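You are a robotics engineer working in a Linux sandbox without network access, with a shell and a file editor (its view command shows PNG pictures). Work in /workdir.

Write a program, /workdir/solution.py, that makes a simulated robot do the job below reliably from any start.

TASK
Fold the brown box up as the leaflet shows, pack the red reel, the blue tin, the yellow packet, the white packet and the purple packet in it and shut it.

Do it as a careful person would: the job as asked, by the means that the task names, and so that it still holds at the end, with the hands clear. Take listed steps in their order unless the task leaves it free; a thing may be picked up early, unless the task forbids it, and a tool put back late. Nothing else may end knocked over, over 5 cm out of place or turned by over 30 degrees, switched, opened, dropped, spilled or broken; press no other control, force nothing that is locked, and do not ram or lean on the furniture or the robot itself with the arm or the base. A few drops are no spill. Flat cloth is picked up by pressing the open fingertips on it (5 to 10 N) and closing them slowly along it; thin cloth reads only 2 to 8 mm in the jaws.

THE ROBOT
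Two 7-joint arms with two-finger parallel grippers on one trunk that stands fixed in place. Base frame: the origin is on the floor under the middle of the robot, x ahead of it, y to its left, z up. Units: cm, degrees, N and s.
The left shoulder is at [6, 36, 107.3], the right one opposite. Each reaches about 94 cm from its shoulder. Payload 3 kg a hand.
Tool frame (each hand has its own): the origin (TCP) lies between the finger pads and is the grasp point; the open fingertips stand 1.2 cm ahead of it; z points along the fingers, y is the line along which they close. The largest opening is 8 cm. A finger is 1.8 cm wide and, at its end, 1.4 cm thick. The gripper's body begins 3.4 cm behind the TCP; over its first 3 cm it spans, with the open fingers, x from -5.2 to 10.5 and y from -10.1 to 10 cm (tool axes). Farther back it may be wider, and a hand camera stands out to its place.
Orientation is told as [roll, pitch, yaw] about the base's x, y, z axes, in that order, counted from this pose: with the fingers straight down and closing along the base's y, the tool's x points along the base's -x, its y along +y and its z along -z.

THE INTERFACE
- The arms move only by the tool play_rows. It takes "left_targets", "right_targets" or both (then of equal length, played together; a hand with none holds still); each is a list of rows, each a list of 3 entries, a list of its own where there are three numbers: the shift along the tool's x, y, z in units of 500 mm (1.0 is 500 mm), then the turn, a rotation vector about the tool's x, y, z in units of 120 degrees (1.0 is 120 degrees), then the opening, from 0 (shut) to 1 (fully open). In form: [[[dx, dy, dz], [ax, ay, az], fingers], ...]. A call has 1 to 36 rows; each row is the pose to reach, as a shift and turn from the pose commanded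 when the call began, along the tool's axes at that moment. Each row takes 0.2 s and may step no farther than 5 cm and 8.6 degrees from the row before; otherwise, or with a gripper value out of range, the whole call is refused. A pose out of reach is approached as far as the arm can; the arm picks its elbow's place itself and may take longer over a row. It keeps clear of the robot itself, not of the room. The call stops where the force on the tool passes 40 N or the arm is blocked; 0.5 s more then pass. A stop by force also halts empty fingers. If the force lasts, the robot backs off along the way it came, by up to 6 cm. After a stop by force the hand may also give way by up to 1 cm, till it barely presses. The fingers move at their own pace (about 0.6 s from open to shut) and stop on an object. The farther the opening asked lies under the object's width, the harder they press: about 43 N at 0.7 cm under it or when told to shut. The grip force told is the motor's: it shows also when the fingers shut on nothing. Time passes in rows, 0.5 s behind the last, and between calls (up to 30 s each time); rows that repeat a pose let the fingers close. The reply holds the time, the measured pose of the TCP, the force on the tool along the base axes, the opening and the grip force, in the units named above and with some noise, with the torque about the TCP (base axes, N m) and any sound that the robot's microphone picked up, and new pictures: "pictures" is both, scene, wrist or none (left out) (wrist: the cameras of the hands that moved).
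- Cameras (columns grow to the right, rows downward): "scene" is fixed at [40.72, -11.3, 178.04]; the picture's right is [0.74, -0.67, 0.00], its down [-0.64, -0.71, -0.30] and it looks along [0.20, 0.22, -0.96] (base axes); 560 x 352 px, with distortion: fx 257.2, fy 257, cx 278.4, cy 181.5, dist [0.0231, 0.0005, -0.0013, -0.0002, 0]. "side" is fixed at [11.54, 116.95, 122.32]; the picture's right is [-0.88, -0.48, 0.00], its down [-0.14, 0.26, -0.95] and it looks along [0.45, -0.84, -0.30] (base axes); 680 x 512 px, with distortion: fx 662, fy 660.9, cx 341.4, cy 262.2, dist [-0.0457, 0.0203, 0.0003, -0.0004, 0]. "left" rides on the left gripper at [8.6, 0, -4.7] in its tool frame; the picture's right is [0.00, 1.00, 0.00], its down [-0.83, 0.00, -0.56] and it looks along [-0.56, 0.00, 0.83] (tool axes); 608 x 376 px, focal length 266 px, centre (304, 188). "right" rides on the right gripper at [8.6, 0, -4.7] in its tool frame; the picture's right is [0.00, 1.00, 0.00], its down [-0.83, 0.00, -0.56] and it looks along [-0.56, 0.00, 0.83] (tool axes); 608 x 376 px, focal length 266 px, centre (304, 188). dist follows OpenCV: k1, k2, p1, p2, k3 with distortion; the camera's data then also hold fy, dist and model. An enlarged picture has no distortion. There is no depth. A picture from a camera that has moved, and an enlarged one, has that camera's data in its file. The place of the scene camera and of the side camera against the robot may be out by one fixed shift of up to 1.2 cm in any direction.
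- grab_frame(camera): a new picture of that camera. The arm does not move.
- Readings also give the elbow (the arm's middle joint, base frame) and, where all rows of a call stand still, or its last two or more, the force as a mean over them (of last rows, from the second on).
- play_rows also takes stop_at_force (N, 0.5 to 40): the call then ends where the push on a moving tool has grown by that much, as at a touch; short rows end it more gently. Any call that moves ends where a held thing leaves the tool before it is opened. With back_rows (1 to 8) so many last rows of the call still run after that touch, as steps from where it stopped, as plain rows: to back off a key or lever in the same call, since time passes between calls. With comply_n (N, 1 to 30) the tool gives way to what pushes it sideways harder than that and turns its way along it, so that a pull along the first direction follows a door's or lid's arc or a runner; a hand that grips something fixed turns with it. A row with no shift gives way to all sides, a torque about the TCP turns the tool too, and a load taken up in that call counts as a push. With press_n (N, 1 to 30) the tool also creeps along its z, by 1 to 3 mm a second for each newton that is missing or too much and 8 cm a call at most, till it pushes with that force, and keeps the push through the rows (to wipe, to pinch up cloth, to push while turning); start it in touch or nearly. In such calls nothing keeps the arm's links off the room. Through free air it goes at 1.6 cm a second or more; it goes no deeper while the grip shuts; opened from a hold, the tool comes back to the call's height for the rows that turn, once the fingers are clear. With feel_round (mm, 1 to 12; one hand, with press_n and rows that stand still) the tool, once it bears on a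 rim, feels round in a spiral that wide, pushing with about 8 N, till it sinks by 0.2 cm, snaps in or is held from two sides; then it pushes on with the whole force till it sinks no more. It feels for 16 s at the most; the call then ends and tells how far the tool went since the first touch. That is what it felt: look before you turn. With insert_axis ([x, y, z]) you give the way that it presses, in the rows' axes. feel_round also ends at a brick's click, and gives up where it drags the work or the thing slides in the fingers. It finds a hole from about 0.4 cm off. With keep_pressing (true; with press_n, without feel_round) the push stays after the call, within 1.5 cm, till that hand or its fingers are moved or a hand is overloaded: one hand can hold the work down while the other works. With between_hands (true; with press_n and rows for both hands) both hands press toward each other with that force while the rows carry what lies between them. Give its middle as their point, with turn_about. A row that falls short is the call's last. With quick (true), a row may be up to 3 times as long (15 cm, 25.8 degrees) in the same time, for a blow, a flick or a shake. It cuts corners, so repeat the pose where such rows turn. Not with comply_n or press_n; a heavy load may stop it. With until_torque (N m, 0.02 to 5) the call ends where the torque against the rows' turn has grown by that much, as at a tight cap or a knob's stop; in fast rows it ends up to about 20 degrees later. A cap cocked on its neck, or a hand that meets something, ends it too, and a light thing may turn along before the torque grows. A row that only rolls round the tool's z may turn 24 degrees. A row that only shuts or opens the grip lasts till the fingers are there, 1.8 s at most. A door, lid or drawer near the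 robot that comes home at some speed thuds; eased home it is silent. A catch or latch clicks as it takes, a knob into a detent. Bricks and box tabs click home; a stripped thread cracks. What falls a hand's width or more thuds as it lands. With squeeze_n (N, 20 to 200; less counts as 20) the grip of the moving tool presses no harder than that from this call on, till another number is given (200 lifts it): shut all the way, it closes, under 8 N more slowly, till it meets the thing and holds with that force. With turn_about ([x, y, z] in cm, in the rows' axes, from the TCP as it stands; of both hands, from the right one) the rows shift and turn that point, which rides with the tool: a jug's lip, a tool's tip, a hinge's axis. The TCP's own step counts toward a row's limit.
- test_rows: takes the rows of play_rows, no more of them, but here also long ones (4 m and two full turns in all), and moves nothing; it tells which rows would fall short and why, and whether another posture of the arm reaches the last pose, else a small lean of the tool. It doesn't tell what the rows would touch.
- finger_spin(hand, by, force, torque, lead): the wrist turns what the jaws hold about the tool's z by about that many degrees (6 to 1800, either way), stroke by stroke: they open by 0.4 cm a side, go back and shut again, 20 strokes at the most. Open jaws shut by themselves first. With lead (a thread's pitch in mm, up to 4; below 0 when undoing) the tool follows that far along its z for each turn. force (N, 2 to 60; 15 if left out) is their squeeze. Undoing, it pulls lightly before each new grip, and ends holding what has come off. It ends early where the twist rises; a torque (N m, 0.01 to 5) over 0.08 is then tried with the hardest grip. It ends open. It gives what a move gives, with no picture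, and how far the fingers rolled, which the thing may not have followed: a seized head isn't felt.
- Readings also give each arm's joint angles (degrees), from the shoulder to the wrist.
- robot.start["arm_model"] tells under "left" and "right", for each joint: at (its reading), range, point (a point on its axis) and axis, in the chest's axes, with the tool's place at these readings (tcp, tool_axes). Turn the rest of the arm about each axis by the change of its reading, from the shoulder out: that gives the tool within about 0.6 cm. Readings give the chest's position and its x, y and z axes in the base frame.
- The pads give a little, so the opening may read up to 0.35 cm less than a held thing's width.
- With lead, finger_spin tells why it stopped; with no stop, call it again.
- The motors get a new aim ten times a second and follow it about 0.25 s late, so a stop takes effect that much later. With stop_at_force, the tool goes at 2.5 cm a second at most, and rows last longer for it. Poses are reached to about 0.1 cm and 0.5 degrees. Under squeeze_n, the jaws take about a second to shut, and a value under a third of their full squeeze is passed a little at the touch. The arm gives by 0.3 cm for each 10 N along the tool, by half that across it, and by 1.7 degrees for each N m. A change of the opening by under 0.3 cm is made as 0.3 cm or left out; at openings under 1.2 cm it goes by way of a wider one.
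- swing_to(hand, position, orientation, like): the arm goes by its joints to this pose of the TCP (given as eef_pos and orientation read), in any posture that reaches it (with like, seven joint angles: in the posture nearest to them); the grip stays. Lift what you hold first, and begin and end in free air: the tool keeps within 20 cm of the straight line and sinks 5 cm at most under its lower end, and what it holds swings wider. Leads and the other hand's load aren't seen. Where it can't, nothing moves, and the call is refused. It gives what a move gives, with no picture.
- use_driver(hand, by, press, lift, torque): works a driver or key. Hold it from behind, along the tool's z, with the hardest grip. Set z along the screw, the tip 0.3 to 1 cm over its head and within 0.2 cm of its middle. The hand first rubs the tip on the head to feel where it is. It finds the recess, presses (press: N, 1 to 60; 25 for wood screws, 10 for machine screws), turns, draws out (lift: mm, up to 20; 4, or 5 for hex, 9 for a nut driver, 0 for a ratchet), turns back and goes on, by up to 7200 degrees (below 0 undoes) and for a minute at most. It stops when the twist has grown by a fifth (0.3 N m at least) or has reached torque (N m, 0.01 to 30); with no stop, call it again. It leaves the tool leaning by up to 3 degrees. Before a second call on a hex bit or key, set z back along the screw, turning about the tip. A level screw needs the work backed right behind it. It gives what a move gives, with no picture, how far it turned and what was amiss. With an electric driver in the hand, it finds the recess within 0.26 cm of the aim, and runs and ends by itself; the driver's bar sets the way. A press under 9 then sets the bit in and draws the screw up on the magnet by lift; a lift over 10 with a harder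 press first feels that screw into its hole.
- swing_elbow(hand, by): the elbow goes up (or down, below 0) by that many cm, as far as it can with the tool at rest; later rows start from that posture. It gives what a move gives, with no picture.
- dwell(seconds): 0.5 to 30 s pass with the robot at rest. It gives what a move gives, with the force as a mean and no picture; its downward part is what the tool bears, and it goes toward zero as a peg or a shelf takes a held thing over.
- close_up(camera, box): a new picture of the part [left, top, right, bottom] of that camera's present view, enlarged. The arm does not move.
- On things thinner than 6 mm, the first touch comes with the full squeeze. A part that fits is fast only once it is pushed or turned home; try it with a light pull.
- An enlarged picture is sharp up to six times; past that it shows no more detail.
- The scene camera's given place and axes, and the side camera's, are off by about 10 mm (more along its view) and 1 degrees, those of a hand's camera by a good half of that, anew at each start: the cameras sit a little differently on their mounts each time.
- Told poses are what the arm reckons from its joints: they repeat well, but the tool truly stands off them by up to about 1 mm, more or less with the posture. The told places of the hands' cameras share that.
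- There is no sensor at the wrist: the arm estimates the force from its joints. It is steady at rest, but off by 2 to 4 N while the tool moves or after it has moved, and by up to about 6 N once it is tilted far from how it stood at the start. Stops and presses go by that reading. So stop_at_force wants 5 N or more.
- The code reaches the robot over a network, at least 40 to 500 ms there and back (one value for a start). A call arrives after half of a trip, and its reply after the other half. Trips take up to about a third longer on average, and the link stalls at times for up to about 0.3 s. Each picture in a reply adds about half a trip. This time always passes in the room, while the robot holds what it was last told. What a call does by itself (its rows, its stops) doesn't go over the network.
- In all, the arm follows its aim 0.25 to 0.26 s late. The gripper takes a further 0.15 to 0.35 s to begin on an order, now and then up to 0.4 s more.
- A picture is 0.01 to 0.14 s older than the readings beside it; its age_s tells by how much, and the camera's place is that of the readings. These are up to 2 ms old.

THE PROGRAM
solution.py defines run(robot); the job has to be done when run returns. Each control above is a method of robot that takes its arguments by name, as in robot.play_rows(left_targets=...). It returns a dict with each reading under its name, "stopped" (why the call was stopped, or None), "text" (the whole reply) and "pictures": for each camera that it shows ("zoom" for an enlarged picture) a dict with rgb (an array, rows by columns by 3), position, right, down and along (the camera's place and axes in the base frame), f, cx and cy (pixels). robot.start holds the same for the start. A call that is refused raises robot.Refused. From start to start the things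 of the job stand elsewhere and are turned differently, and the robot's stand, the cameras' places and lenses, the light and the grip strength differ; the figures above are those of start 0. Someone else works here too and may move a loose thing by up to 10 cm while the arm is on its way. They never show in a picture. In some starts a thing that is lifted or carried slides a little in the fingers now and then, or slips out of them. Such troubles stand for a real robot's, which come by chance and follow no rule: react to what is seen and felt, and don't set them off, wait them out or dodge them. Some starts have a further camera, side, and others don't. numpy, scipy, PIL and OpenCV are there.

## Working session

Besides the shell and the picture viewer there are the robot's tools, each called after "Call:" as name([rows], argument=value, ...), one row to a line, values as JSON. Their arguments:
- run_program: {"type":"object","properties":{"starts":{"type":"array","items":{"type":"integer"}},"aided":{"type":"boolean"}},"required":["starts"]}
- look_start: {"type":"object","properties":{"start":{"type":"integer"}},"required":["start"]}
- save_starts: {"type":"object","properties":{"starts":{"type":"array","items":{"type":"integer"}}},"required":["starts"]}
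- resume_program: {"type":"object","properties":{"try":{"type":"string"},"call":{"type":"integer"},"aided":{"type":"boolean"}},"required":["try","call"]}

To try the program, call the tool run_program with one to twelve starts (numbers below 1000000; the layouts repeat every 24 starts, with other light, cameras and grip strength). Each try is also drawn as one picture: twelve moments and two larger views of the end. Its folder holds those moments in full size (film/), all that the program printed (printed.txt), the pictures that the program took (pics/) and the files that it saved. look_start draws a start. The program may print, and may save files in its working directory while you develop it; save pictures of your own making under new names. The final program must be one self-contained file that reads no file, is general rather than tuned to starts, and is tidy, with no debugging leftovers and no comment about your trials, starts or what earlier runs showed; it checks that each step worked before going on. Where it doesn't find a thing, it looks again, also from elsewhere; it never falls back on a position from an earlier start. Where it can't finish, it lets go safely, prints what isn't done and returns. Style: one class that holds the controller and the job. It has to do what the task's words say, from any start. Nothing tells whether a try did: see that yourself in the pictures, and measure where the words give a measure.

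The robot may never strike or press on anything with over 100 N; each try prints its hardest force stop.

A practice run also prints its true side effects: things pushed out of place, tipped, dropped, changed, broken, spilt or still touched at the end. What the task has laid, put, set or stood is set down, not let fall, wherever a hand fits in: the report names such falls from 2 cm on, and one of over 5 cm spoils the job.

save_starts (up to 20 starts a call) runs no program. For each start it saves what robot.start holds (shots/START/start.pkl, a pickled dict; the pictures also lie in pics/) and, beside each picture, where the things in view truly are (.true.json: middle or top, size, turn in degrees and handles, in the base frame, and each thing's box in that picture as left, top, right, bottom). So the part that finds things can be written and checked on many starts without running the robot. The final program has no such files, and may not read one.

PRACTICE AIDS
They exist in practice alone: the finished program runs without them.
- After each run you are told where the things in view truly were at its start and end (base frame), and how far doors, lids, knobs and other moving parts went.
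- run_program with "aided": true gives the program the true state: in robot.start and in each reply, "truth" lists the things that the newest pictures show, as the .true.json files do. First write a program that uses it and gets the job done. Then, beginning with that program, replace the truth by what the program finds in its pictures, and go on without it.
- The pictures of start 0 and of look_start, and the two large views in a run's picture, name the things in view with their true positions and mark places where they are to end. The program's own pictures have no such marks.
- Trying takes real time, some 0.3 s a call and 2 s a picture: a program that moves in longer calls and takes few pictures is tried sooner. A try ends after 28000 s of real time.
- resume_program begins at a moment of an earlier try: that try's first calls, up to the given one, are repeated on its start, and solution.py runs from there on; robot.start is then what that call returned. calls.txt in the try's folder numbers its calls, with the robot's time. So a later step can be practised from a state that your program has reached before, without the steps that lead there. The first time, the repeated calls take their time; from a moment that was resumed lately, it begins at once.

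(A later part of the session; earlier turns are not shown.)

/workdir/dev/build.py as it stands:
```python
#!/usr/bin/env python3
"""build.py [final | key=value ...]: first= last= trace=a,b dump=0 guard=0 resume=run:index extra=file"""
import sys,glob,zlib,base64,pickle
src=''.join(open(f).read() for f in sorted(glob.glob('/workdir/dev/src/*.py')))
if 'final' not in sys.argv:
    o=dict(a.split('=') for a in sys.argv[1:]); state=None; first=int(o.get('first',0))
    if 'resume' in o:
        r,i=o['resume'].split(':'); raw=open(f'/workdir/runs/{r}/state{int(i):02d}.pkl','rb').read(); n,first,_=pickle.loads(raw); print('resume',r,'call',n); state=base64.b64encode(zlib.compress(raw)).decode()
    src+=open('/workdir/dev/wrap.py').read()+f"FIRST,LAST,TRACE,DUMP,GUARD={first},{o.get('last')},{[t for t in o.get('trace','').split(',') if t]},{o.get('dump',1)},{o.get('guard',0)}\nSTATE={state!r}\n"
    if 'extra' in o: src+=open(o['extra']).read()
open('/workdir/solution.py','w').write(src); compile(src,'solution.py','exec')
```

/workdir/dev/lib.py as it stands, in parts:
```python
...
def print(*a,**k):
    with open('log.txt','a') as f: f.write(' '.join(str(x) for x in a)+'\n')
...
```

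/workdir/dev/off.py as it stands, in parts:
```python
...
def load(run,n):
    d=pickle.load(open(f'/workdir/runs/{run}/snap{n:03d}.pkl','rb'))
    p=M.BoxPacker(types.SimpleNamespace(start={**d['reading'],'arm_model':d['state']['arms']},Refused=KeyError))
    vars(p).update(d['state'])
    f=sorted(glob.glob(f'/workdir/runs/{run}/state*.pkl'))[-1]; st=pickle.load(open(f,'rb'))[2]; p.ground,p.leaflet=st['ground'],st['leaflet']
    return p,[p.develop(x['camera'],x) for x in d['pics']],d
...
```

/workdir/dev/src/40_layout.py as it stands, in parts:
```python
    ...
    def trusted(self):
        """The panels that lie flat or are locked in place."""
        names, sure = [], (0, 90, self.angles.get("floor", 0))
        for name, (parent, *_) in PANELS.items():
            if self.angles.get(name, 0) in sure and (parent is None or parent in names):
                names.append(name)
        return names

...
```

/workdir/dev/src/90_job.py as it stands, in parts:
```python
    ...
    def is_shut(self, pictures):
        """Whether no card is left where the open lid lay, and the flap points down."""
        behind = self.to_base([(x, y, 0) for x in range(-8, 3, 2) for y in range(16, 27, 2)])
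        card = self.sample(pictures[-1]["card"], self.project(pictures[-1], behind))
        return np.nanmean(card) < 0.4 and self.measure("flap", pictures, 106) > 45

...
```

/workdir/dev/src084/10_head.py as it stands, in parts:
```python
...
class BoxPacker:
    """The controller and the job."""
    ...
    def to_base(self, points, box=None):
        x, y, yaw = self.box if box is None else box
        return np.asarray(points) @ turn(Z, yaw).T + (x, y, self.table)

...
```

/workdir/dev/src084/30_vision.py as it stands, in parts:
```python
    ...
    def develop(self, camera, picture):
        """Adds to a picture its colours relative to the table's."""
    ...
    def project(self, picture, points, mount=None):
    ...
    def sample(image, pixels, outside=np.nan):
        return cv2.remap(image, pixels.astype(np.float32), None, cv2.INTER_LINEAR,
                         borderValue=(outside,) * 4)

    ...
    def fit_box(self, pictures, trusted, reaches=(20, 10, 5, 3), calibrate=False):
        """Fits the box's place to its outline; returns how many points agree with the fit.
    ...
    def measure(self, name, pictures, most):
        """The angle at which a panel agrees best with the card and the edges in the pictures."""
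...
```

```bash
cd /workdir && cat dev/src/50_fold.py dev/src/60_pack.py; cat dev/x_lid2.py; cat dev/wrap.py
```

```text
    # ---------------------------------------------------------------- folding

    def pin(self, point, axes, opening, depth):
        """The pose in which the fingertips press on card at a point; below 0 they hover."""
        return self.pose(vec(*point[:2], THICK - depth + 0.9 * abs(axes[2, 0])), axes, opening)

    def ramp(self, hinge, out, opening, radius, angle, gap=None, roll=0):
        """The pose in which slanted fingers bear a panel from below, at that angle.

        Behind a panel on the far side the hand starts more upright, to stay within reach.
        """
        lean = np.interp(angle, (40, 125), (10, 35)) if out[0] < 0 else 35
        camera = -X if out[0] else out
        edge = -0.9 * (camera @ out)
        if angle > 145:
            edge, radius = -edge, radius - 1.8 + min(1, (angle - 145) / 12)
        if gap is None:
            gap = 0.8 * np.tan(np.radians(np.clip(90 - lean - angle, 0, 55)))
        point = hinge + radius * raised(out, angle) + (THICK / 2 + gap) * raised(out, angle - 90)
        return self.pose(point, aim(camera, lean, out) @ turn(X, roll), opening, (edge, 0, 1.2))

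    def bend_far(self, name):
        """Starts the crease of a far panel: it is pinned down while the blank is tipped up."""
        half, width, y, roll, depth = ((10.15, 5.3, 1, 0, 1.3) if "side" in name
                                       else (9.7, 4.5, 22, -18, 1.15))
        pin = partial(self.pin, (-half - 1.7, y + 4), aim(-X, 10), 3)
        ramp = partial(self.ramp, vec(-half, y - 1, THICK / 2), X, 0, roll=roll)
        radius = 2 * half + width - 0.8
        ready = ramp(radius + 2.5, 0, 1.4)
        self.travel(left=self.above(ready, 4), right=pin(-0.7))
        self.go("right", pin(depth), step=PRESSING, hold=1)
        self.go("left", ready, ramp(radius, 0, 1.4), *(ramp(radius, a) for a in sweep(0, 40)),
                step=1.5)
        with suppress(RuntimeError):
            self.go("left", *(ramp(radius, a) for a in sweep(40, 60)), step=1.5, hold=1)
        self.wait(4)
        self.go("left", *(ramp(radius, a) for a in sweep(56, 25)), step=1.8)
        self.move({"left": [*(ramp(radius, a) for a in (20, 15, 10, 5, 0)), ramp(radius, 0, 1.6)],
                   "right": [pin(depth)] * 2 + [pin(0.9), pin(0.6), pin(0.4)]}, step=1.2)
        self.go("right", pin(-2), step=0.4)
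        self.move({"left": [ready, self.above(ready)], "right": [self.above(pin(0))]})
        self.angles[name] = 25
        self.look()
        self.lay_out(name)

    def crease(self, name, hinge, width, top, opening, pin):
        """Bends a panel to `top` and holds it there, as card springs about halfway back.

        One hand pins the blank down. The other comes from below, beyond the table's edge,
        or from behind where the panel already stands up a little.
        """
        out = PANELS[name][2]
        push, hold = ("left", "right") if out[0] > 0 else ("right", "left")
        if out[0] < 0 and self.angles.get(name, 0) < 30:
            self.bend_far(name)
        ramp, radius = partial(self.ramp, vec(*hinge, THICK / 2), out, opening), width - 0.8
        start = max(self.angles.get(name, 0) - 10, 28 if out[0] < 0 else 0)
        under = ramp(radius, start, None if start else 1.4)
        ready = (under[0] + (1.5 if start else 2.5) * self.box_axes() @ out, *under[1:])
        self.travel(**{push: self.above(ready, 4), hold: pin(-0.7)})
        self.go(hold, pin(0.95), step=PRESSING, hold=1)
        self.go(push, ready, under, *(ramp(radius, a) for a in sweep(start, top - 24)), step=0.7)
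        self.go(push, *(ramp(radius, a) for a in sweep(top - 24, top)), step=0.3, hold=1)
        if top > 160:
            self.go(push, (2 * self.goal[push][0] - self.measured(push)[0], None, None), hold=2)
        self.wait(5)
        loose = top / 2 - 5
        self.go(push, *(ramp(radius, a) for a in sweep(top, loose)), step=1.2)
        clear = ramp(radius + 2.5, loose)
        self.move({push: [clear, self.above(clear)], hold: [pin(-0.7), self.above(pin(0))]})

    def fold_side(self, name):
        out = PANELS[name][2]
        self.crease(name, (10.15 * out[0], -5 * min(out[0], 0)), 5.3, 156, 3,
                    partial(self.pin, (-1.85 - 2.65 * out[0], 1), aim(-out, 8), 8))

    def fold_wing(self, name):
        out = PANELS[name][2]
        self.crease(name, (9.7 * out[0], 23.8), 4.5, 162, 4,
                    partial(self.pin, (-0.5 - 1.5 * out[0], 22), aim(-out, 12), 4))

    def fold_flap(self, name):
        self.crease(name, (self.overhang(33) + 3, 30.25), 4.55, 135, 0,
                    partial(self.pin, (0.5, 21.6), aim(level(224), 12), 2))

    def fold_ear(self, name):
        """Swings an ear inward with one finger, then pinches it against its side wall."""
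        parent, _, along, _ = PANELS[name]
        out, wall = PANELS[parent][2], self.angles[parent]
        push, hold, top = ("left", "right", 144) if "front" in name else ("right", "left", 160)
        up, inward = raised(out, wall), raised(out, wall + 90)
        hinge = 10.15 * out + 8.31 * along + THICK / 2 * Z
        side = np.sign(aim(along)[:, 1] @ inward)

        def behind(angle, opening=None, height=3.5, gap=0):
            lean, lever = (np.interp(angle, (0, 75), ends) for ends in ((14, 25), (4.4, 3.4)))
            axes = turn(np.cross(Z, out), 90 - wall) @ aim(along, lean)
            point = (hinge + height * up + lever * (cos(angle) * along + sin(angle) * inward)
                     + (THICK / 2 + gap) * (sin(angle) * along - cos(angle) * inward))
            opening = opening or np.interp(angle, (0, 60), (1.5, 4.5))
            face = opening / 2 + FINGER * np.clip((100 - angle) / 20, 0, 1)
            return self.pose(point, axes, opening, (-0.9, side * face, 1.2))

        def pinched(angle):
            return behind(angle, 3.4 * sin(angle) + THICK / 2 * (1 + abs(cos(angle))))

        pin = partial(self.pin, -7 * along, aim(X * HANDS[hold], -8), 8)
        ready = behind(-18, gap=1.8)
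        self.travel(**{push: self.above(ready, 9), hold: pin(-0.5)})
        self.go(hold, pin(0.7), step=PRESSING, hold=1)
        self.go(push, ready, step=0.8)
        self.go(push, *map(behind, (0, 15, 30, 45, 60, 75, 90, 102)), step=0.9)
        for angle in range(112, top, 16):
            self.go(push, pinched(angle), step=0.4, hold=1)
        self.go(push, pinched(top), step=0.3, hold=3)
        self.wait(4.5)
        self.go(push, pinched(top - 20), pinched(112), step=0.4, hold=1)
        self.go(push, behind(102), behind(85), behind(65), behind(65, height=7), step=1.2)
        self.move({push: [self.above(self.goal[push])], hold: [pin(-0.7), self.above(pin(0))]})

    def roll_front(self, _):
        """Raises the front wall and rolls the inner wall over the ears.

        The other hand holds a side wall upright, whose end stops the front wall.
        """
        hinge, side = vec(3.2, -8.65, THICK / 2), np.sign(aim(X)[:, 1] @ Y)

        def behind(wall, bend, lean=25, opening=5.5, radius=4.5, gap=0):
            along, under = raised(-Y, wall + bend), raised(-Y, wall + bend - 90)
            closing = raised(Y, lean)
            point = (hinge + 5.31 * raised(-Y, wall) + radius * along + (THICK / 2 + gap) * under
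                     + 0.67 * raised(-Y, wall + min(bend / 2, 48))
                     - FINGER * (closing if closing @ under < 0 else along))
            if opening is None:
                opening = point[1] + 8.8
            return self.pose(point, aim(X, lean, -Y), opening, (0, side * opening / 2, 1.2))

        def clamp(height, opening, x=-10.15):
            return self.pose((x, 6.3, height), aim(Y), opening)

        def catch(y):
            return self.pose((3.2, y, 4), aim(X, 25, -Y), 8, (0, -side * 4, 1.2))

        if self.clicked:
            return
        ramp = partial(self.ramp, vec(self.overhang(-20) + 3.5, *hinge[1:]), -Y, 0)
        hooked, started = "inner" in self.angles, self.angles.get("front", 0) > 20
        self.travel(left=self.above(catch(-13.5)) if hooked else self.above(ramp(13, 0, 1.3), 5),
                    right=clamp(7, 4, -10.8))
        self.go("right", clamp(1.3, 4, -10.8), step=1.2)
        self.go("right", clamp(1.3, 0), step=0.2, hold=6, squeeze_n=200)
        self.go("right", clamp(0.6, 0), step=0.2)
        if hooked:
            self.go("left", catch(-13.5), catch(-8.9), step=0.7)
        else:
            if not started:
                self.go("left", ramp(13, 0, 1.3), ramp(10, 0, 1.3),
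                        *(ramp(10, a) for a in sweep(0, 75)), step=1, hold=3)
                self.go("left", *(ramp(10, a) for a in sweep(75, 40)), ramp(14, 25), step=1.5)
            self.travel(left=behind(20, 0, opening=0, radius=8, gap=0.6))
            self.go("left", *(behind(a, 0, opening=0, gap=np.interp(a, (20, 60), (0.6, 0)))
                              for a in (20, 25, 35, 45, 55, 65, 75)), behind(85, 0), step=1)
            self.go("left", *(behind(90, bend) for bend in range(0, 81, 10)), step=0.7)
        self.go("left", behind(90, 90), step=0.5, hold=3)
        self.go("left", behind(89, 100, 18), behind(88, 110, 9), behind(88, 120, 0),
                step=0.5, hold=1)
        self.angles.update(front=50, rim=37, inner=66)
        self.go("left", *(behind(90, bend, 0, None) for bend in (130, 140)), step=0.5, hold=1)
        self.go("left", *(behind(90, bend, 0, None) for bend in (148, 155)), step=0.5, hold=1)
        self.latch_front()
        self.grip("right", 3)
        self.lift("left", "right", step=1.2)

    def latch_front(self):
        """Squares the rim with the palm, then pinches and presses till the tabs click home."""
        def astride(y, height, opening, hold=3, step=0.15, **options):
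            with suppress(RuntimeError):
                self.go("left", self.pose((3.2, y, height), aim(X), opening), step=step, hold=hold,
                        **options)

        astride(-7.8, 1.6, 2.1)
        astride(-7.7, 1.7, 2.8, hold=5)
        astride(-7.7, 0.2, 2.8, step=0.1)
        astride(-7.5, -0.1, 2.8)
        self.wait(3)
        astride(-7.5, 1.6, 2.8)
        for _ in range(7):
            astride(-8.33, 1.4, 0, 8, squeeze_n=20)
            astride(-8.33, 0.3, 0)
            with suppress(RuntimeError):
                self.grip("left", 3)
            astride(-8.3, 1.28, 3, step=1)
            astride(-8.25, -0.1, 3)
            astride(-8.3, 1.6, 3)
            if self.clicked:
                return
        raise RuntimeError("the tabs don't click into their slots")

    def raise_back(self, _):
        """Lifts the lid by its flap till the back wall stands upright."""
        hinge = vec(self.overhang(33) + 3.1, 8.65, THICK / 2)

        def behind(angle, radius, lean=62, depth=0):
            axes = aim(Y, lean)
            point = hinge + radius * raised(Y, angle) + THICK / 2 * raised(Y, angle - 90)
            return self.pose(point + depth * axes[:, 2], axes, 0, TOE)

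        ready = behind(0, 28.8, 35, 1.5)
        self.travel(left=self.pose((0, -8.32, 7), aim(X), 3), right=self.above(ready, 4))
        self.go("left", self.pose((0, -8.32, 1.6), aim(X)), step=0.8)
        self.go("left", self.pose((0, -8.3, 0.3), aim(X)), step=0.15, hold=1)
        self.grip("left", 0)
        self.go("right", ready, behind(0, 26.5, 35, 1.5), behind(2, 26, 37, 1.5),
                behind(5, 26, 47, 1.7), behind(8, 26, 57, 1.8), behind(12, 26, 62, 2),
                step=0.8, hold=1)
        self.go("right", *(behind(a, 24.3) for a in sweep(12, 102)), step=1.3, hold=1)
        self.wait(5)
        self.go("right", *(behind(a, 24.3) for a in sweep(102, 40)), behind(30, 31, 35), step=1.5)
        self.grip("left", 4)
        self.lift("left")

    def shut(self, _):
        """Lowers the lid with one hand; the other backs the front wall and tucks the flap in.

        The back wall comes upright before the lid bends, or the wings would catch on the ears.
        """
        def on_lid(wall, lid, radius, gap=0):
            hinge = vec(0, 8.65, THICK / 2) + 5.3 * raised(Y, wall)
            point = (hinge + radius * raised(Y, wall + lid)
                     + (THICK / 2 + gap) * raised(Y, wall + lid - 90))
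            lean = np.interp(wall + lid, (75, 95, 134, 176), (60, 42, 42, 0))
            return self.pose(point, aim(Y, lean), 6, TOE)

        def in_front(y, height, at=TOE):
            return self.pose((0, y, height), aim(-Y, 35), 5, at)

        def beneath(angle, radius=19.5):
            lean = np.interp(angle, (14, 26), (44, 60))
            return self.pose(8.65 * Y + radius * raised(Y, angle), aim(Y, lean), 6, TOE)

        start, bent = (48, 30) if self.angles["lid"] > 15 else (70, 0)
        self.travel(left=in_front(-10.5, 5), right=beneath(13, 24))
        self.go("left", in_front(-8.8, 5), step=0.4)
        self.go("right", beneath(14), *map(beneath, sweep(14, 70)), on_lid(start, bent, 4.5),
                step=1.2)
        self.go("right", *(on_lid(wall, bent, 4.5) for wall in sweep(start, 90)),
                on_lid(90, 30, 4.4), on_lid(90, 42, 4.6), on_lid(90, 55, 5.3), step=0.5)
        self.go("right", on_lid(90, 68, 6), step=0.4, hold=1)
        self.go("left", in_front(-13, 5.5), in_front(-13, 15), in_front(-8.8, 15), step=1.5)
        self.go("left", in_front(-9.8, 10.2), in_front(-8.8, 9.2), in_front(-6.8, 9.2), step=0.5,
                hold=1)
        self.move({"left": [in_front(-7, 7.1)], "right": [on_lid(90, 79, 6.2)]}, step=0.3, hold=2)
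        self.go("left", in_front(-11, 9), step=0.6)
        self.go("right", on_lid(90, 84, 6.3), on_lid(90, 90, 6.6), on_lid(90, 90, 7, -0.4),
                step=0.3, hold=2)
        self.go("left", in_front(-6.7, 9, HEEL), in_front(-6.7, 5.0, HEEL), step=0.4, hold=2)
        self.wait(6)
        self.lift("left", "right", height=14, step=1)

    # ---------------------------------------------------------------- packing

    def span(self, name):
        """The thing's size between the fingers."""
        return ITEMS[name][1 if SLOTS[name][1] is Y else 2]

    def spot(self, name):
        """A thing's x and y in the box frame."""
        return self.to_box(vec(*self.items[name][:2], 0))[:2]

    def inside(self, name):
        """Whether a thing lies between the box's walls."""
        return np.all(np.abs(self.spot(name)) < (10, 8.6))

    def packed(self, name):
        """Whether a thing lies in the box, clear of where the wings and the flap go."""
        grid = self.grid(-16, 16, -16, 16, 0.1)
        points = self.to_base(np.dstack([grid, np.zeros(grid.shape[:2])]))[..., :2]
        under = grid[self.covers(name, self.items[name], points)]
        return self.inside(name) and np.all((under > (-9.1, -7.35)) & (under < (9.1, 8.1)))

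    def look_inside(self, name):
        """Finds the box again, and looks into it from above; tells whether the thing is there."""
        self.look()
        self.go("left", self.pose((0, 2, 20), aim(-Y, -10), 8))
        pictures = self.snap("left")
< truncated lines 287-304 >
...rs = [place[:2] + 4.5 * level(camera + k)[:2] for k in (90, -90)]
            gap = min((np.linalg.norm(f - o) for f in fingers for o in others), default=9)
            return abs(camera - natural) + 100 * max(7 - gap, 0)

        height = self.table + 0.85 + TIP[2] + THICK * inside
        return (vec(*place[:2], height), aim(level(min(cameras, key=crowding))),
                min(self.span(name) + (1 if inside else 2.4), 8))

    def fingers_fit(self, name):
        """Whether there is room for the fingers round a thing where it lies in the box."""
        position, axes, opening = self.grasp(name, "left", self.items[name])

        def corners(thickness):
            return position + [(x, side * (opening / 2 + thickness), 0)
                               for x in (-0.9, 0.9) for side in (1, -1)] @ axes.T

        return (np.all(np.abs(self.to_box(corners(1.8))[:, :2]) < (10, 7.9))
                and not any(self.covers(other, self.items[other], corners(FINGER)[:, :2]).any()
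                            for other in set(self.items) - {name}))

    def settle(self, name):
        """Feels if a thing that fell into the box lies flat, and tells if it can be gripped.

        If not, a fingertip draws it toward its slot, or topples it toward the middle. The box may
        come along, so the stroke is too short to take it over the table's edge.
        """
        start = self.spot(name)
        self.travel(left=self.pose((*start, 9), aim(-Y), 0))
        self.go("left", self.pose((*start, 1.8), aim(-Y)), step=0.2, stop_at_force=7)
        top = self.to_box(self.goal["left"][0])[2] - TIP[2]
        ready = top < 2.6 and self.fingers_fit(name)
        if not ready:
            stroke = 1.3 * (SLOTS[name][0] - start) if top < 4.5 else 4 * np.sign(-start)
            end = start + np.clip(stroke, -4, (self.overhang(0) - 2, 4))
            self.go("left", self.pose((*end, top - 0.15), aim(-Y)), step=0.3, hold=1,
                    stop_at_force=20)
        self.lift("left", height=10)
        return ready

    def pick(self, name, hand):
        inside = self.inside(name)
        if not inside and not self.home_in(name, hand, partial(self.grasp, name, hand)):
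            raise RuntimeError(f"the {name} isn't where it was")
        pose = self.grasp(name, hand, self.items[name])
        self.go(hand, self.above(pose, 10), self.above(pose, 7.5 if inside else 4))
        if self.go(hand, pose, step=0.3, stop_at_force=8):
            raise RuntimeError(f"something is in the way of the {name}")
        self.go(hand, (None, None, 0), hold=7, squeeze_n=20)
        self.carrying = hand
        self.lift(hand, height=4.8, step=1)
        self.check_grip(name, hand)

    def check_grip(self, name, hand):
        if abs(self.reading[f"{hand}_width"] - self.span(name) + 0.1) > 0.6:
            self.carrying = hand if self.reading[f"{hand}_width"] > 1 else None
            raise RuntimeError(f"the {name} isn't in the fingers")

    def put(self, name, hand):
        """Carries a thing low, round the lid and over a wall, and sets it down in its slot."""
        slot, closing, shift = SLOTS[name]
        axes, lane = aim(HANDS[hand] * (X if closing is Y else -Y)), aim(-X)
        entry, low, high = np.minimum(slot, (-2, -1.7)), 3.6, 7.5
        x, y, _ = self.to_box(self.goal[hand][0])
        if y > 4 and not self.inside(name):
            way = [self.pose(point, lane) for point in ((min(x, -10), max(y, 30), low),
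                                                        (-17.5, 26, high), (-17.5, 4, high))]
            way += [self.pose((-14.5, entry[1], high), axes)]
        elif y < -24:
            way = [self.pose((np.clip(x, -12, -2), -22, low), axes),
                   self.pose((entry[0], -15, high), axes)]
        else:
            way = [self.above(self.goal[hand], high + TIP[2])]
        self.go(hand, *way, self.pose((*entry, high), axes), step=2.5)
        self.check_grip(name, hand)
        self.go(hand, self.pose((*entry, low), axes), self.pose((*slot, low), axes), step=1.2)
        self.check_grip(name, hand)
        x, y = slot
        self.go(hand, self.pose((x, y, 1.9), axes), self.pose((x + shift, y, 1.9), axes),
                self.pose((x + shift, y, THICK + 0.8), axes), step=0.3, stop_at_force=6)
        self.carrying = None
        self.grip(hand, self.span(name) + 0.7)
        self.lift(hand, step=1.5)

    def bring(self, name):
        """Slides a thing to where it can be gripped, and puts it into its slot if it can be."""
        if not self.inside(name):
            self.stow(name, np.zeros(self.grid(cell=1).shape[:2], bool))
        hand = self.hand_for(name)
        self.park(*(set(HANDS) - {hand}))
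        if self.inside(name) and not self.settle(name):
            return False
        self.pick(name, hand)
        self.put(name, hand)
        return True

    def pack(self, name):
        """Packs a thing. If it gets away, it is looked for and fetched again."""
        if self.unfinished == name and not self.look_inside(name):
            self.search_item(name)
        self.unfinished = name
        for _ in range(6):
            try:
                set_down = self.bring(name)
            except RuntimeError:
                self.withdraw()
                set_down = False
            if not self.look_inside(name):
                self.search_item(name)
            elif set_down and self.packed(name):
                return
        if not self.packed(name):
            raise RuntimeError(f"the {name} isn't in the box")

    def check_packing(self):
        """Packs again what has been pushed out of its place."""
        for name in SLOTS:
            if not self.packed(name):
                self.unfinished = name
                self.pack(name)

def MAIN(d):
    shut=d.shut; done=[]; steps=d.steps; low=.3 if d.T['brown box']['centre'][1]>0 else .9
    def shut2(n):
        if not done:
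            done.append(1); Q=lambda z:d.pose((0,13,z),aim(X),0); d.park('left'); d.travel(right=Q(12)); d.go('right',Q(low),step=.3); d.wait(5); d.go('right',Q(22),step=1); d.look(); d.tr('pressed !',True)
        return shut(n)
    d.shut=shut2; d.work()


# ======== dev wrapper (not part of the final program) ========
import re, os, math, pickle, base64, traceback, json, builtins
np.set_printoptions(suppress=True, linewidth=200, precision=2)
def log(*a):
    with open('log.txt', 'a') as f: f.write(' '.join(str(x) for x in a) + '\n')
def hand_boxes(w):
    B=[(-2.2,2.2,-10.1,10.1,-6,-3.4),(-3.1,3.1,-10.1,10.1,-10,-6),(-5.2,-3,-1.3,1.3,-8.5,-4.5),(7.3,10.6,-1.4,1.4,-8.5,-5.2),(3,7.3,-.6,.6,-10.3,-7.3),(-4.2,4.2,-8.8,4.2,-15,-10),(-1,1,4,10,-12.5,-10),(-4.5,4.5,-4.5,4.5,-25,-15)]
    for k in(1,-1): B+=[(-.9,.9,*sorted((k*w/2,k*(w/2+1.18))),-.8,1.2),(-1.05,1.05,*sorted((k*w/2,k*(w/2+2.6))),-3.4,-.8)]
    return np.array(B).reshape(-1,3,2)
_G=np.array([(a,b,c) for a in(0,.5,1) for b in np.linspace(0,1,7) for c in(0,.5,1)])
def cloud(w):
    B=hand_boxes(w); return (B[:,None,:,0]+_G[None]*(B[:,None,:,1]-B[:,None,:,0])).reshape(-1,3)
def gap(a,b):
    if np.linalg.norm(a[0]-b[0])>45: return 9
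    out=[]
    for (p,R,w),(q,S,v) in((a,b),(b,a)):
        P=(cloud(w)@R.T+p-q)@S; B=hand_boxes(v); D=np.maximum(B[None,:,:,0]-P[:,None],P[:,None]-B[None,:,:,1])
        out.append((np.linalg.norm(np.maximum(D,0),axis=2)+np.minimum(D.max(2),0)).min())
    return min(out)
KEEP=('arms','mounts','tints','table','edge','ground','leaflet','box','angles','items')
def where():
    return '/'.join(f'{f.name}' for f in traceback.extract_stack() if hasattr(BoxPacker,f.name) and f.name not in('work','attempt','move','go','call','plan_rows','fold'))
ab=lambda n:''.join(w[0] if w in('left','right') else w[:2].title() for w in n[10:].split())
class Dev(BoxPacker):
    lastbox=None; count=[]; fresh=(); seen2={}; n=0; trace=(); digits=0
    def __init__(s,robot):
        if STATE and 'arm_model' not in robot.start: robot.start['arm_model']=None
        super().__init__(robot); s.T={}; s.seen={}; s.dumps=0; s.upd(robot.start)
    def upd(s,r):
        for t in r.get('truth') or []:
            o=s.T.get(t['name']); s.T[t['name']]=t; w=where()
            if o and (t['name']=='brown box' or t['name'] in ITEMS and not s.inbox(o)) and math.dist(o['centre'][:2],t['centre'][:2])>1.5 and not any(k in w for k in('slide','put','drag','push_on')): log(f"   #{s.n} MOVED {t['name']} {o['centre']} -> {t['centre']} in {w}")
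        if r.get('truth'): s.fresh={t['name'] for t in r['truth']}
    def inbox(s,t): b=s.T.get('brown box'); return b and math.dist(b['centre'][:2],t['centre'][:2])<11
    def call(s,control,**a):
        r=super().call(control,**a); s.n+=1; s.upd(r)
        extra=[l for l in r['text'].split('\n') if l.strip() and not l.startswith(('t:','left_','right_','chest','left joints','right joints','stops so far','picture','Picture'))]
        note=re.sub(r'; the commanded pose.*|\(the readings.*?\)|the force on the tool |, approached as far as the arm can','',' | '.join(extra))[:170] if control!='grab_frame' else ''
        if note: log(f'   #{s.n} ! {where()}:',note)
        if control!='grab_frame':
            F=max(np.linalg.norm(r[h+'_contact_force']) for h in HANDS)
            if F>34: log(f'   #{s.n} force {F:.0f} in {where()}')
            if s.box is not None and s.table:
                line=f"#{s.n} t{r['t']:.0f} {where().split('/',1)[-1]}:{([0]+[f.lineno for f in traceback.extract_stack() if hasattr(BoxPacker,f.name) and f.name not in('move','go','call','grip','wait','lift','astride')])[-1]}"
                for h in HANDS:
                    if h+'_targets' in a or a.get('hand')==h or control=='dwell':
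                        p,R=s.measured(h); q=s.reading[h+'_joint angles']
                        line+=f" {h[0].upper()}({','.join(f'{v:.1f}' for v in s.to_box(p+R@TIP))}) F{','.join(f'{v:.0f}' for v in np.array(r[h+'_contact_force'])@s.box_axes())} w{r[h+'_width']:.1f} e{s.elbow_angle(h,q):.0f}"+(f' q{np.round(q).astype(int).tolist()}' if 'reach' in note else '')
                ch={k:t['now'] for k,t in s.T.items() if 'now' in t and k in s.fresh and abs(t['now']-s.seen2.get(k,0))>1.4}; s.seen2.update(ch); b=s.T.get('brown box')
                if b and (b['centre'],b['yaw'],b['tilt'])!=s.lastbox: s.lastbox=(b['centre'],b['yaw'],b['tilt']); line+=' B'+','.join(map(str,[*b['centre'],round(b['yaw']),b['tilt']]))
                with open('trace.txt','a') as f: f.write(line+' '+' '.join(f'{ab(k)}={v:.0f}' for k,v in sorted(ch.items()))+(' ! '+note[:70] if note else '')+'\n')
            if 'passed its limit' in note or 'blocked' in note:
                for c in ('scene','left','right'): s.call('grab_frame',camera=c)
        return r
    def plan_rows(s,paths,step):
        rows=super().plan_rows(paths,step)
        if GUARD:
            g=min((gap(*[{**s.goal,**row}[h] for h in HANDS]),i) for i,row in enumerate(rows))
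            if g[0]<1: log(f'   #{s.n+1} hands {g[0]:.1f} apart, row {g[1]}/{len(rows)} in {where()}')
            if s.edge:
                low=min([c[c[:,0]>s.edge-.3][:,2].min(initial=200) for row in rows for p,R,w in row.values() if p[2]<s.table+9 for c in[cloud(w)[:8*len(_G)]@R.T+p]],default=200)-s.table
                if low<.2: log(f'   #{s.n+1} body {low:.1f} over table in {where()}')
        return rows
    def tr(s,tag='',grab=False):
        if grab: s.call('grab_frame',camera='scene')
        ch={k:t['now'] for k,t in s.T.items() if 'now' in t and abs(t['now']-s.seen.get(k,0))>(.15 if s.digits else .9)}; s.seen.update(ch)
        b=s.T.get('brown box',{})
        log(f"  #{s.n} t{s.reading['t']:.0f} {tag}",*([b.get('centre'),b.get('yaw'),b.get('tilt')] if b else []),' '.join(f'{ab(k)}={v:.{s.digits}f}' for k,v in sorted(ch.items())))
    def snap(s,*c):
        P=super().snap(*c); s.raw=[({k:p[k] for k in('rgb','position','right','down','along','f','fy','cx','cy','dist','camera') if k in p}) for p in P]
        if DUMP:
            s.dumps+=1
            pickle.dump(dict(pics=s.raw,reading={k:v for k,v in s.reading.items() if k not in('pictures','truth')},T=s.T,where=where(),step=s.step,state={k:getattr(s,k) for k in KEEP if k not in('ground','leaflet')}),open(f'snap{s.dumps:03d}.pkl','wb'))
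        return P
    def posture(s,h,pose):
        q=super().posture(h,pose); j=np.array(s.reading[h+'_joint angles']); D=np.array([s.linkage(h,t)[0] for t in np.linspace(j,q,9)])-np.linspace(s.measured(h)[0],pose[0],9)
        with open('swings.txt','a') as f: f.write(f"{np.linalg.norm(D,axis=1).max():.1f} sink {-D[:,2].min():.1f} #{s.n+1} {h[0]} {'/'.join(where().split('/')[-6:-2])} {j.round()[:4]} {q.round()[:4]}\n")
        return q
    def fit_box(s,*a,**k):
        c=super().fit_box(*a,**k); s.count=s.count+[(c,s.angles.get('floor',0))]; return c
    def look(s,*a,**k):
        s.count=[]; P=super().look(*a,**k); s.tr(f'look {s.box} n{max(s.count)} other{max([c for c in s.count if bool(c[1])!=bool(max(s.count)[1])],default=0)}'); return P
    def search_item(s,n):
        log('   search',n); super().search_item(n); log('   found',s.items[n],s.T.get(n,{}).get('centre'))
    def withdraw(s):
        import sys; log(f'  #{s.n} WITHDRAW',sys.exc_info()[1],[f.name for f in traceback.extract_tb(sys.exc_info()[2])][-6:]); s.tr(''); return super().withdraw()
    def refine_item(s,n,*a,**k):
        ok=super().refine_item(n,*a,**k); t=s.T.get(n); log(f'   #{s.n} {where().split("/")[-2]} {n}',ok,s.items[n],*([t['centre'],t['yaw'],t['tilt']] if t else []),*([f'score {s.score:.2f}',s.spot(n)] if 'inside' in where() else [])); return ok
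    def match(s,*a,**k):
        r=super().match(*a,**k); s.score=r[0]; return r
    def survey(s):
        super().survey(); s.tr(f'survey {s.box} table {s.table:.2f} edge {s.edge:.2f} n{s.count}'); log('  ',*[f'{n[0]}{p.round(0)}' for n,p in s.items.items()])
    def measure(s,name,P,m):
        a=super().measure(name,P,m); t=s.T.get('brown box '+{'front':'front wall','back':'back wall','flap':'lid flap'}.get(name,name.replace('far','left').replace('near','right').replace('wing','lid wing')))
        log(f"   measure {name} {a}",*([t['now']] if t and t['name'] in s.fresh else [])); return a
    def steps(s):
        def wrapped(i,name,step):
            def f():
                s.step=name
                if not os.path.exists(f'state{i:02d}.pkl'): pickle.dump((s.n,i,{k:getattr(s,k) for k in KEEP}),open(f'state{i:02d}.pkl','wb'))
                log(f"== {i} {name} (call {s.n}, t {s.reading['t']:.0f})"); open('trace.txt','a').write(f'== {i} {name}\n'); step()
            return name,f
        return [wrapped(i,*x) for i,x in enumerate(super().steps())][FIRST:LAST]
def run(robot):
    d=Dev(robot); d.trace=TRACE
    if STATE:
        import zlib; d.n,_,st=pickle.loads(zlib.decompress(base64.b64decode(STATE))); vars(d).update(st)
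    try: MAIN(d)
    except Exception: log(traceback.format_exc()); raise
    log(f"END call {d.n} t {d.reading['t']:.0f}")
MAIN=lambda d:d.work()
```

```bash
cd /workdir && cat > dev/t_shut.py <<'EOF'
import sys,glob,pickle,numpy as np,warnings
sys.path.insert(0,'/workdir'); import solution as S
for run in sorted(sum((glob.glob(f'runs/{r}_start*') for r in sys.argv[1:]),[])):
    op,cl=[],[]
    for f in sorted(glob.glob(run+'/snap*.pkl')):
        s=pickle.load(open(f,'rb'))
        if not s['where'].endswith('look/look/snap') and 'look/snap' not in s['where']: continue
        if len(s['pics'])!=3 or not s['step'].startswith(('pack','shut','push')): continue
        d=S.BoxPacker.__new__(S.BoxPacker); vars(d).update(s['state']); d.reading=s['reading']
        P=[d.develop(p['camera'],p) for p in s['pics']]
        d.fit_box(P,d.trusted())
        behind=d.to_base([(x,y,0) for x in range(-8,3,2) for y in range(16,27,2)])
        card=d.sample(P[-1]['card'],d.project(P[-1],behind[None]))
        lid=s['T']['brown box lid']['now']
        d.angles.update(dict.fromkeys(('back','lid','flap'),90))
        try: ok=d.is_shut(P)
        except Exception as e: ok=repr(e)[:80]
        (cl if lid>80 else op).append(f"{np.nanmean(card):.2f}/{int(np.isfinite(card).sum())}/{d.measure('flap',P,106)}/{d.measure('lid',P,106)}/{ok}")
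    print(run[5:],'OPEN',*op[-3:],'| SHUT',*cl)
EOF
python3 dev/t_shut.py 087
```

```text
087_start201 OPEN 0.04/36/72/0/error("OpenCV(4.12.0) /io/opencv/modules/imgproc/src/imgwarp.cpp:1821: error: (- 0.16/36/72/0/error("OpenCV(4.12.0) /io/opencv/modules/imgproc/src/imgwarp.cpp:1821: error: (- 0.02/36/72/0/error("OpenCV(4.12.0) /io/opencv/modules/imgproc/src/imgwarp.cpp:1821: error: (- | SHUT 0.00/36/72/92/error("OpenCV(4.12.0) /io/opencv/modules/imgproc/src/imgwarp.cpp:1821: error: (- 0.00/36/72/92/error("OpenCV(4.12.0) /io/opencv/modules/imgproc/src/imgwarp.cpp:1821: error: (- 0.00/36/76/92/error("OpenCV(4.12.0) /io/opencv/modules/imgproc/src/imgwarp.cpp:1821: error: (-
087_start203 OPEN 0.00/30/80/0/error("OpenCV(4.12.0) /io/opencv/modules/imgproc/src/imgwarp.cpp:1821: error: (- 0.00/30/92/0/error("OpenCV(4.12.0) /io/opencv/modules/imgproc/src/imgwarp.cpp:1821: error: (- 0.00/30/80/0/error("OpenCV(4.12.0) /io/opencv/modules/imgproc/src/imgwarp.cpp:1821: error: (- | SHUT
087_start205 OPEN 0.17/36/72/0/error("OpenCV(4.12.0) /io/opencv/modules/imgproc/src/imgwarp.cpp:1821: error: (- 0.17/36/72/0/error("OpenCV(4.12.0) /io/opencv/modules/imgproc/src/imgwarp.cpp:1821: error: (- 0.17/36/72/0/error("OpenCV(4.12.0) /io/opencv/modules/imgproc/src/imgwarp.cpp:1821: error: (- | SHUT 0.00/36/72/92/error("OpenCV(4.12.0) /io/opencv/modules/imgproc/src/imgwarp.cpp:1821: error: (- 0.00/36/76/88/error("OpenCV(4.12.0) /io/opencv/modules/imgproc/src/imgwarp.cpp:1821: error: (- 0.00/36/76/92/error("OpenCV(4.12.0) /io/opencv/modules/imgproc/src/imgwarp.cpp:1821: error: (-
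087_start213 OPEN 0.00/36/72/0/error("OpenCV(4.12.0) /io/opencv/modules/imgproc/src/imgwarp.cpp:1821: error: (- 0.02/36/72/0/error("OpenCV(4.12.0) /io/opencv/modules/imgproc/src/imgwarp.cpp:1821: error: (- 0.06/36/72/0/error("OpenCV(4.12.0) /io/opencv/modules/imgproc/src/imgwarp.cpp:1821: error: (- | SHUT 0.00/36/72/88/error("OpenCV(4.12.0) /io/opencv/modules/imgproc/src/imgwarp.cpp:1821: error: (- 0.00/36/72/88/error("OpenCV(4.12.0) /io/opencv/modules/imgproc/src/imgwarp.cpp:1821: error: (- 0.00/36/76/88/error("OpenCV(4.12.0) /io/opencv/modules/imgproc/src/imgwarp.cpp:1821: error: (-
087_start216 OPEN 0.00/36/72/0/error("OpenCV(4.12.0) /io/opencv/modules/imgproc/src/imgwarp.cpp:1821: error: (- 0.00/36/72/0/error("OpenCV(4.12.0) /io/opencv/modules/imgproc/src/imgwarp.cpp:1821: error: (- 0.00/36/72/0/error("OpenCV(4.12.0) /io/opencv/modules/imgproc/src/imgwarp.cpp:1821: error: (- | SHUT 0.00/36/72/92/error("OpenCV(4.12.0) /io/opencv/modules/imgproc/src/imgwarp.cpp:1821: error: (- 0.00/36/68/92/error("OpenCV(4.12.0) /io/opencv/modules/imgproc/src/imgwarp.cpp:1821: error: (- 0.00/36/76/92/error("OpenCV(4.12.0) /io/opencv/modules/imgproc/src/imgwarp.cpp:1821: error: (-
087_start218 OPEN 0.00/36/68/0/error("OpenCV(4.12.0) /io/opencv/modules/imgproc/src/imgwarp.cpp:1821: error: (- 0.00/36/68/0/error("OpenCV(4.12.0) /io/opencv/modules/imgproc/src/imgwarp.cpp:1821: error: (- 0.00/36/72/0/error("OpenCV(4.12.0) /io/opencv/modules/imgproc/src/imgwarp.cpp:1821: error: (- | SHUT 0.00/36/104/92/error("OpenCV(4.12.0) /io/opencv/modules/imgproc/src/imgwarp.cpp:1821: error: (- 0.00/36/104/92/error("OpenCV(4.12.0) /io/opencv/modules/imgproc/src/imgwarp.cpp:1821: error: (- 0.00/36/72/92/error("OpenCV(4.12.0) /io/opencv/modules/imgproc/src/imgwarp.cpp:1821: error: (-
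087_start220 OPEN 0.00/36/68/0/error("OpenCV(4.12.0) /io/opencv/modules/imgproc/src/imgwarp.cpp:1821: error: (- 0.00/36/72/0/error("OpenCV(4.12.0) /io/opencv/modules/imgproc/src/imgwarp.cpp:1821: error: (- 0.00/36/72/0/error("OpenCV(4.12.0) /io/opencv/modules/imgproc/src/imgwarp.cpp:1821: error: (- | SHUT 0.00/36/72/92/error("OpenCV(4.12.0) /io/opencv/modules/imgproc/src/imgwarp.cpp:1821: error: (- 0.00/36/76/88/error("OpenCV(4.12.0) /io/opencv/modules/imgproc/src/imgwarp.cpp:1821: error: (- 0.00/36/76/88/error("OpenCV(4.12.0) /io/opencv/modules/imgproc/src/imgwarp.cpp:1821: error: (-
087_start221 OPEN 0.17/36/68/0/error("OpenCV(4.12.0) /io/opencv/modules/imgproc/src/imgwarp.cpp:1821: error: (- 0.17/36/72/0/error("OpenCV(4.12.0) /io/opencv/modules/imgproc/src/imgwarp.cpp:1821: error: (- 0.17/36/72/0/error("OpenCV(4.12.0) /io/opencv/modules/imgproc/src/imgwarp.cpp:1821: error: (- | SHUT 0.00/36/72/88/error("OpenCV(4.12.0) /io/opencv/modules/imgproc/src/imgwarp.cpp:1821: error: (- 0.00/36/72/92/error("OpenCV(4.12.0) /io/opencv/modules/imgproc/src/imgwarp.cpp:1821: error: (- 0.00/36/76/88/error("OpenCV(4.12.0) /io/opencv/modules/imgproc/src/imgwarp.cpp:1821: error: (-/workdir/dev/t_shut.py:18: RuntimeWarning: Mean of empty slice
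  (cl if lid>80 else op).append(f"{np.nanmean(card):.2f}/{int(np.isfinite(card).sum())}/{d.measure('flap',P,106)}/{d.measure('lid',P,106)}/{ok}")
```

```bash
cd /workdir && python3 - <<'EOF'
p='dev/src/90_job.py'; s=open(p).read()
a='''        behind = self.to_base([(x, y, 0) for x in range(-8, 3, 2) for y in range(16, 27, 2)])
'''
b='''        behind = self.to_base([[(x, y, 0) for x in range(-8, 3)] for y in range(12, 19)])
'''
assert a in s; open(p,'w').write(s.replace(a,b))
p='dev/t_shut.py'; s=open(p).read()
s=s.replace("for x in range(-8,3,2) for y in range(16,27,2)","for x in range(-8,3) for y in range(12,19)")
open(p,'w').write(s)
EOF
python3 dev/build.py final; python3 dev/t_shut.py 087 2>&1 | cut -c1-260; ls runs/090_start203 runs/089_start203 | grep -v state | head -30; ls -d runs/*/snap030.pkl | cut -d/ -f2 | cut -d_ -f1 | sort | uniq -c | tail -12
```

```text
/workdir/solution.py:1467: RuntimeWarning: Mean of empty slice
  return np.nanmean(card) < 0.4 and self.measure("flap", pictures, 106) > 45
/workdir/dev/t_shut.py:18: RuntimeWarning: Mean of empty slice
  (cl if lid>80 else op).append(f"{np.nanmean(card):.2f}/{int(np.isfinite(card).sum())}/{d.measure('flap',P,106)}/{d.measure('lid',P,106)}/{ok}")
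087_start201 OPEN 0.61/77/72/0/False 0.71/77/72/0/False 0.58/77/72/0/False | SHUT 0.00/77/72/92/True 0.00/77/72/92/True 0.00/77/76/92/True
087_start203 OPEN 0.23/77/80/0/True 0.22/77/92/0/True 0.23/77/80/0/True | SHUT
087_start205 OPEN 0.71/77/72/0/False 0.71/77/72/0/False 0.71/77/72/0/False | SHUT 0.00/77/72/92/True 0.00/77/76/88/True 0.00/77/76/92/True
087_start213 OPEN 0.58/77/72/0/False 0.61/77/72/0/False 0.62/77/72/0/False | SHUT 0.00/77/72/88/True 0.00/77/72/88/True 0.00/77/76/88/True
087_start216 OPEN 0.57/77/72/0/False 0.57/77/72/0/False 0.57/77/72/0/False | SHUT 0.00/77/72/92/True 0.00/77/68/92/True 0.00/77/76/92/True
087_start218 OPEN 0.57/77/68/0/False 0.57/77/68/0/False 0.57/77/72/0/False | SHUT 0.00/77/104/92/True 0.00/77/104/92/True 0.00/77/72/92/True
087_start220 OPEN 0.57/77/68/0/False 0.57/77/72/0/False 0.57/77/72/0/False | SHUT 0.00/77/72/92/True 0.00/77/76/88/True 0.00/77/76/88/True
087_start221 OPEN 0.71/77/68/0/False 0.71/77/72/0/False 0.71/77/72/0/False | SHUT 0.00/77/72/88/True 0.00/77/72/92/True 0.00/77/76/88/True
runs/089_start203:
calls.txt
film
film.png
log.txt
pics
printed.txt
solution.py
swings.txt
trace.txt

runs/090_start203:
calls.txt
film
film.png
log.txt
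pics
printed.txt
solution.py
swings.txt
trace.txt
      6 073
      6 075
      6 076
      6 077
      3 078
      3 079
     10 080
      2 081
      4 082
     12 083
      8 084
      8 087
```

```bash
cd /workdir && python3 dev/build.py dump=0 extra=dev/x_lid2.py && echo built
```

```text
built
```

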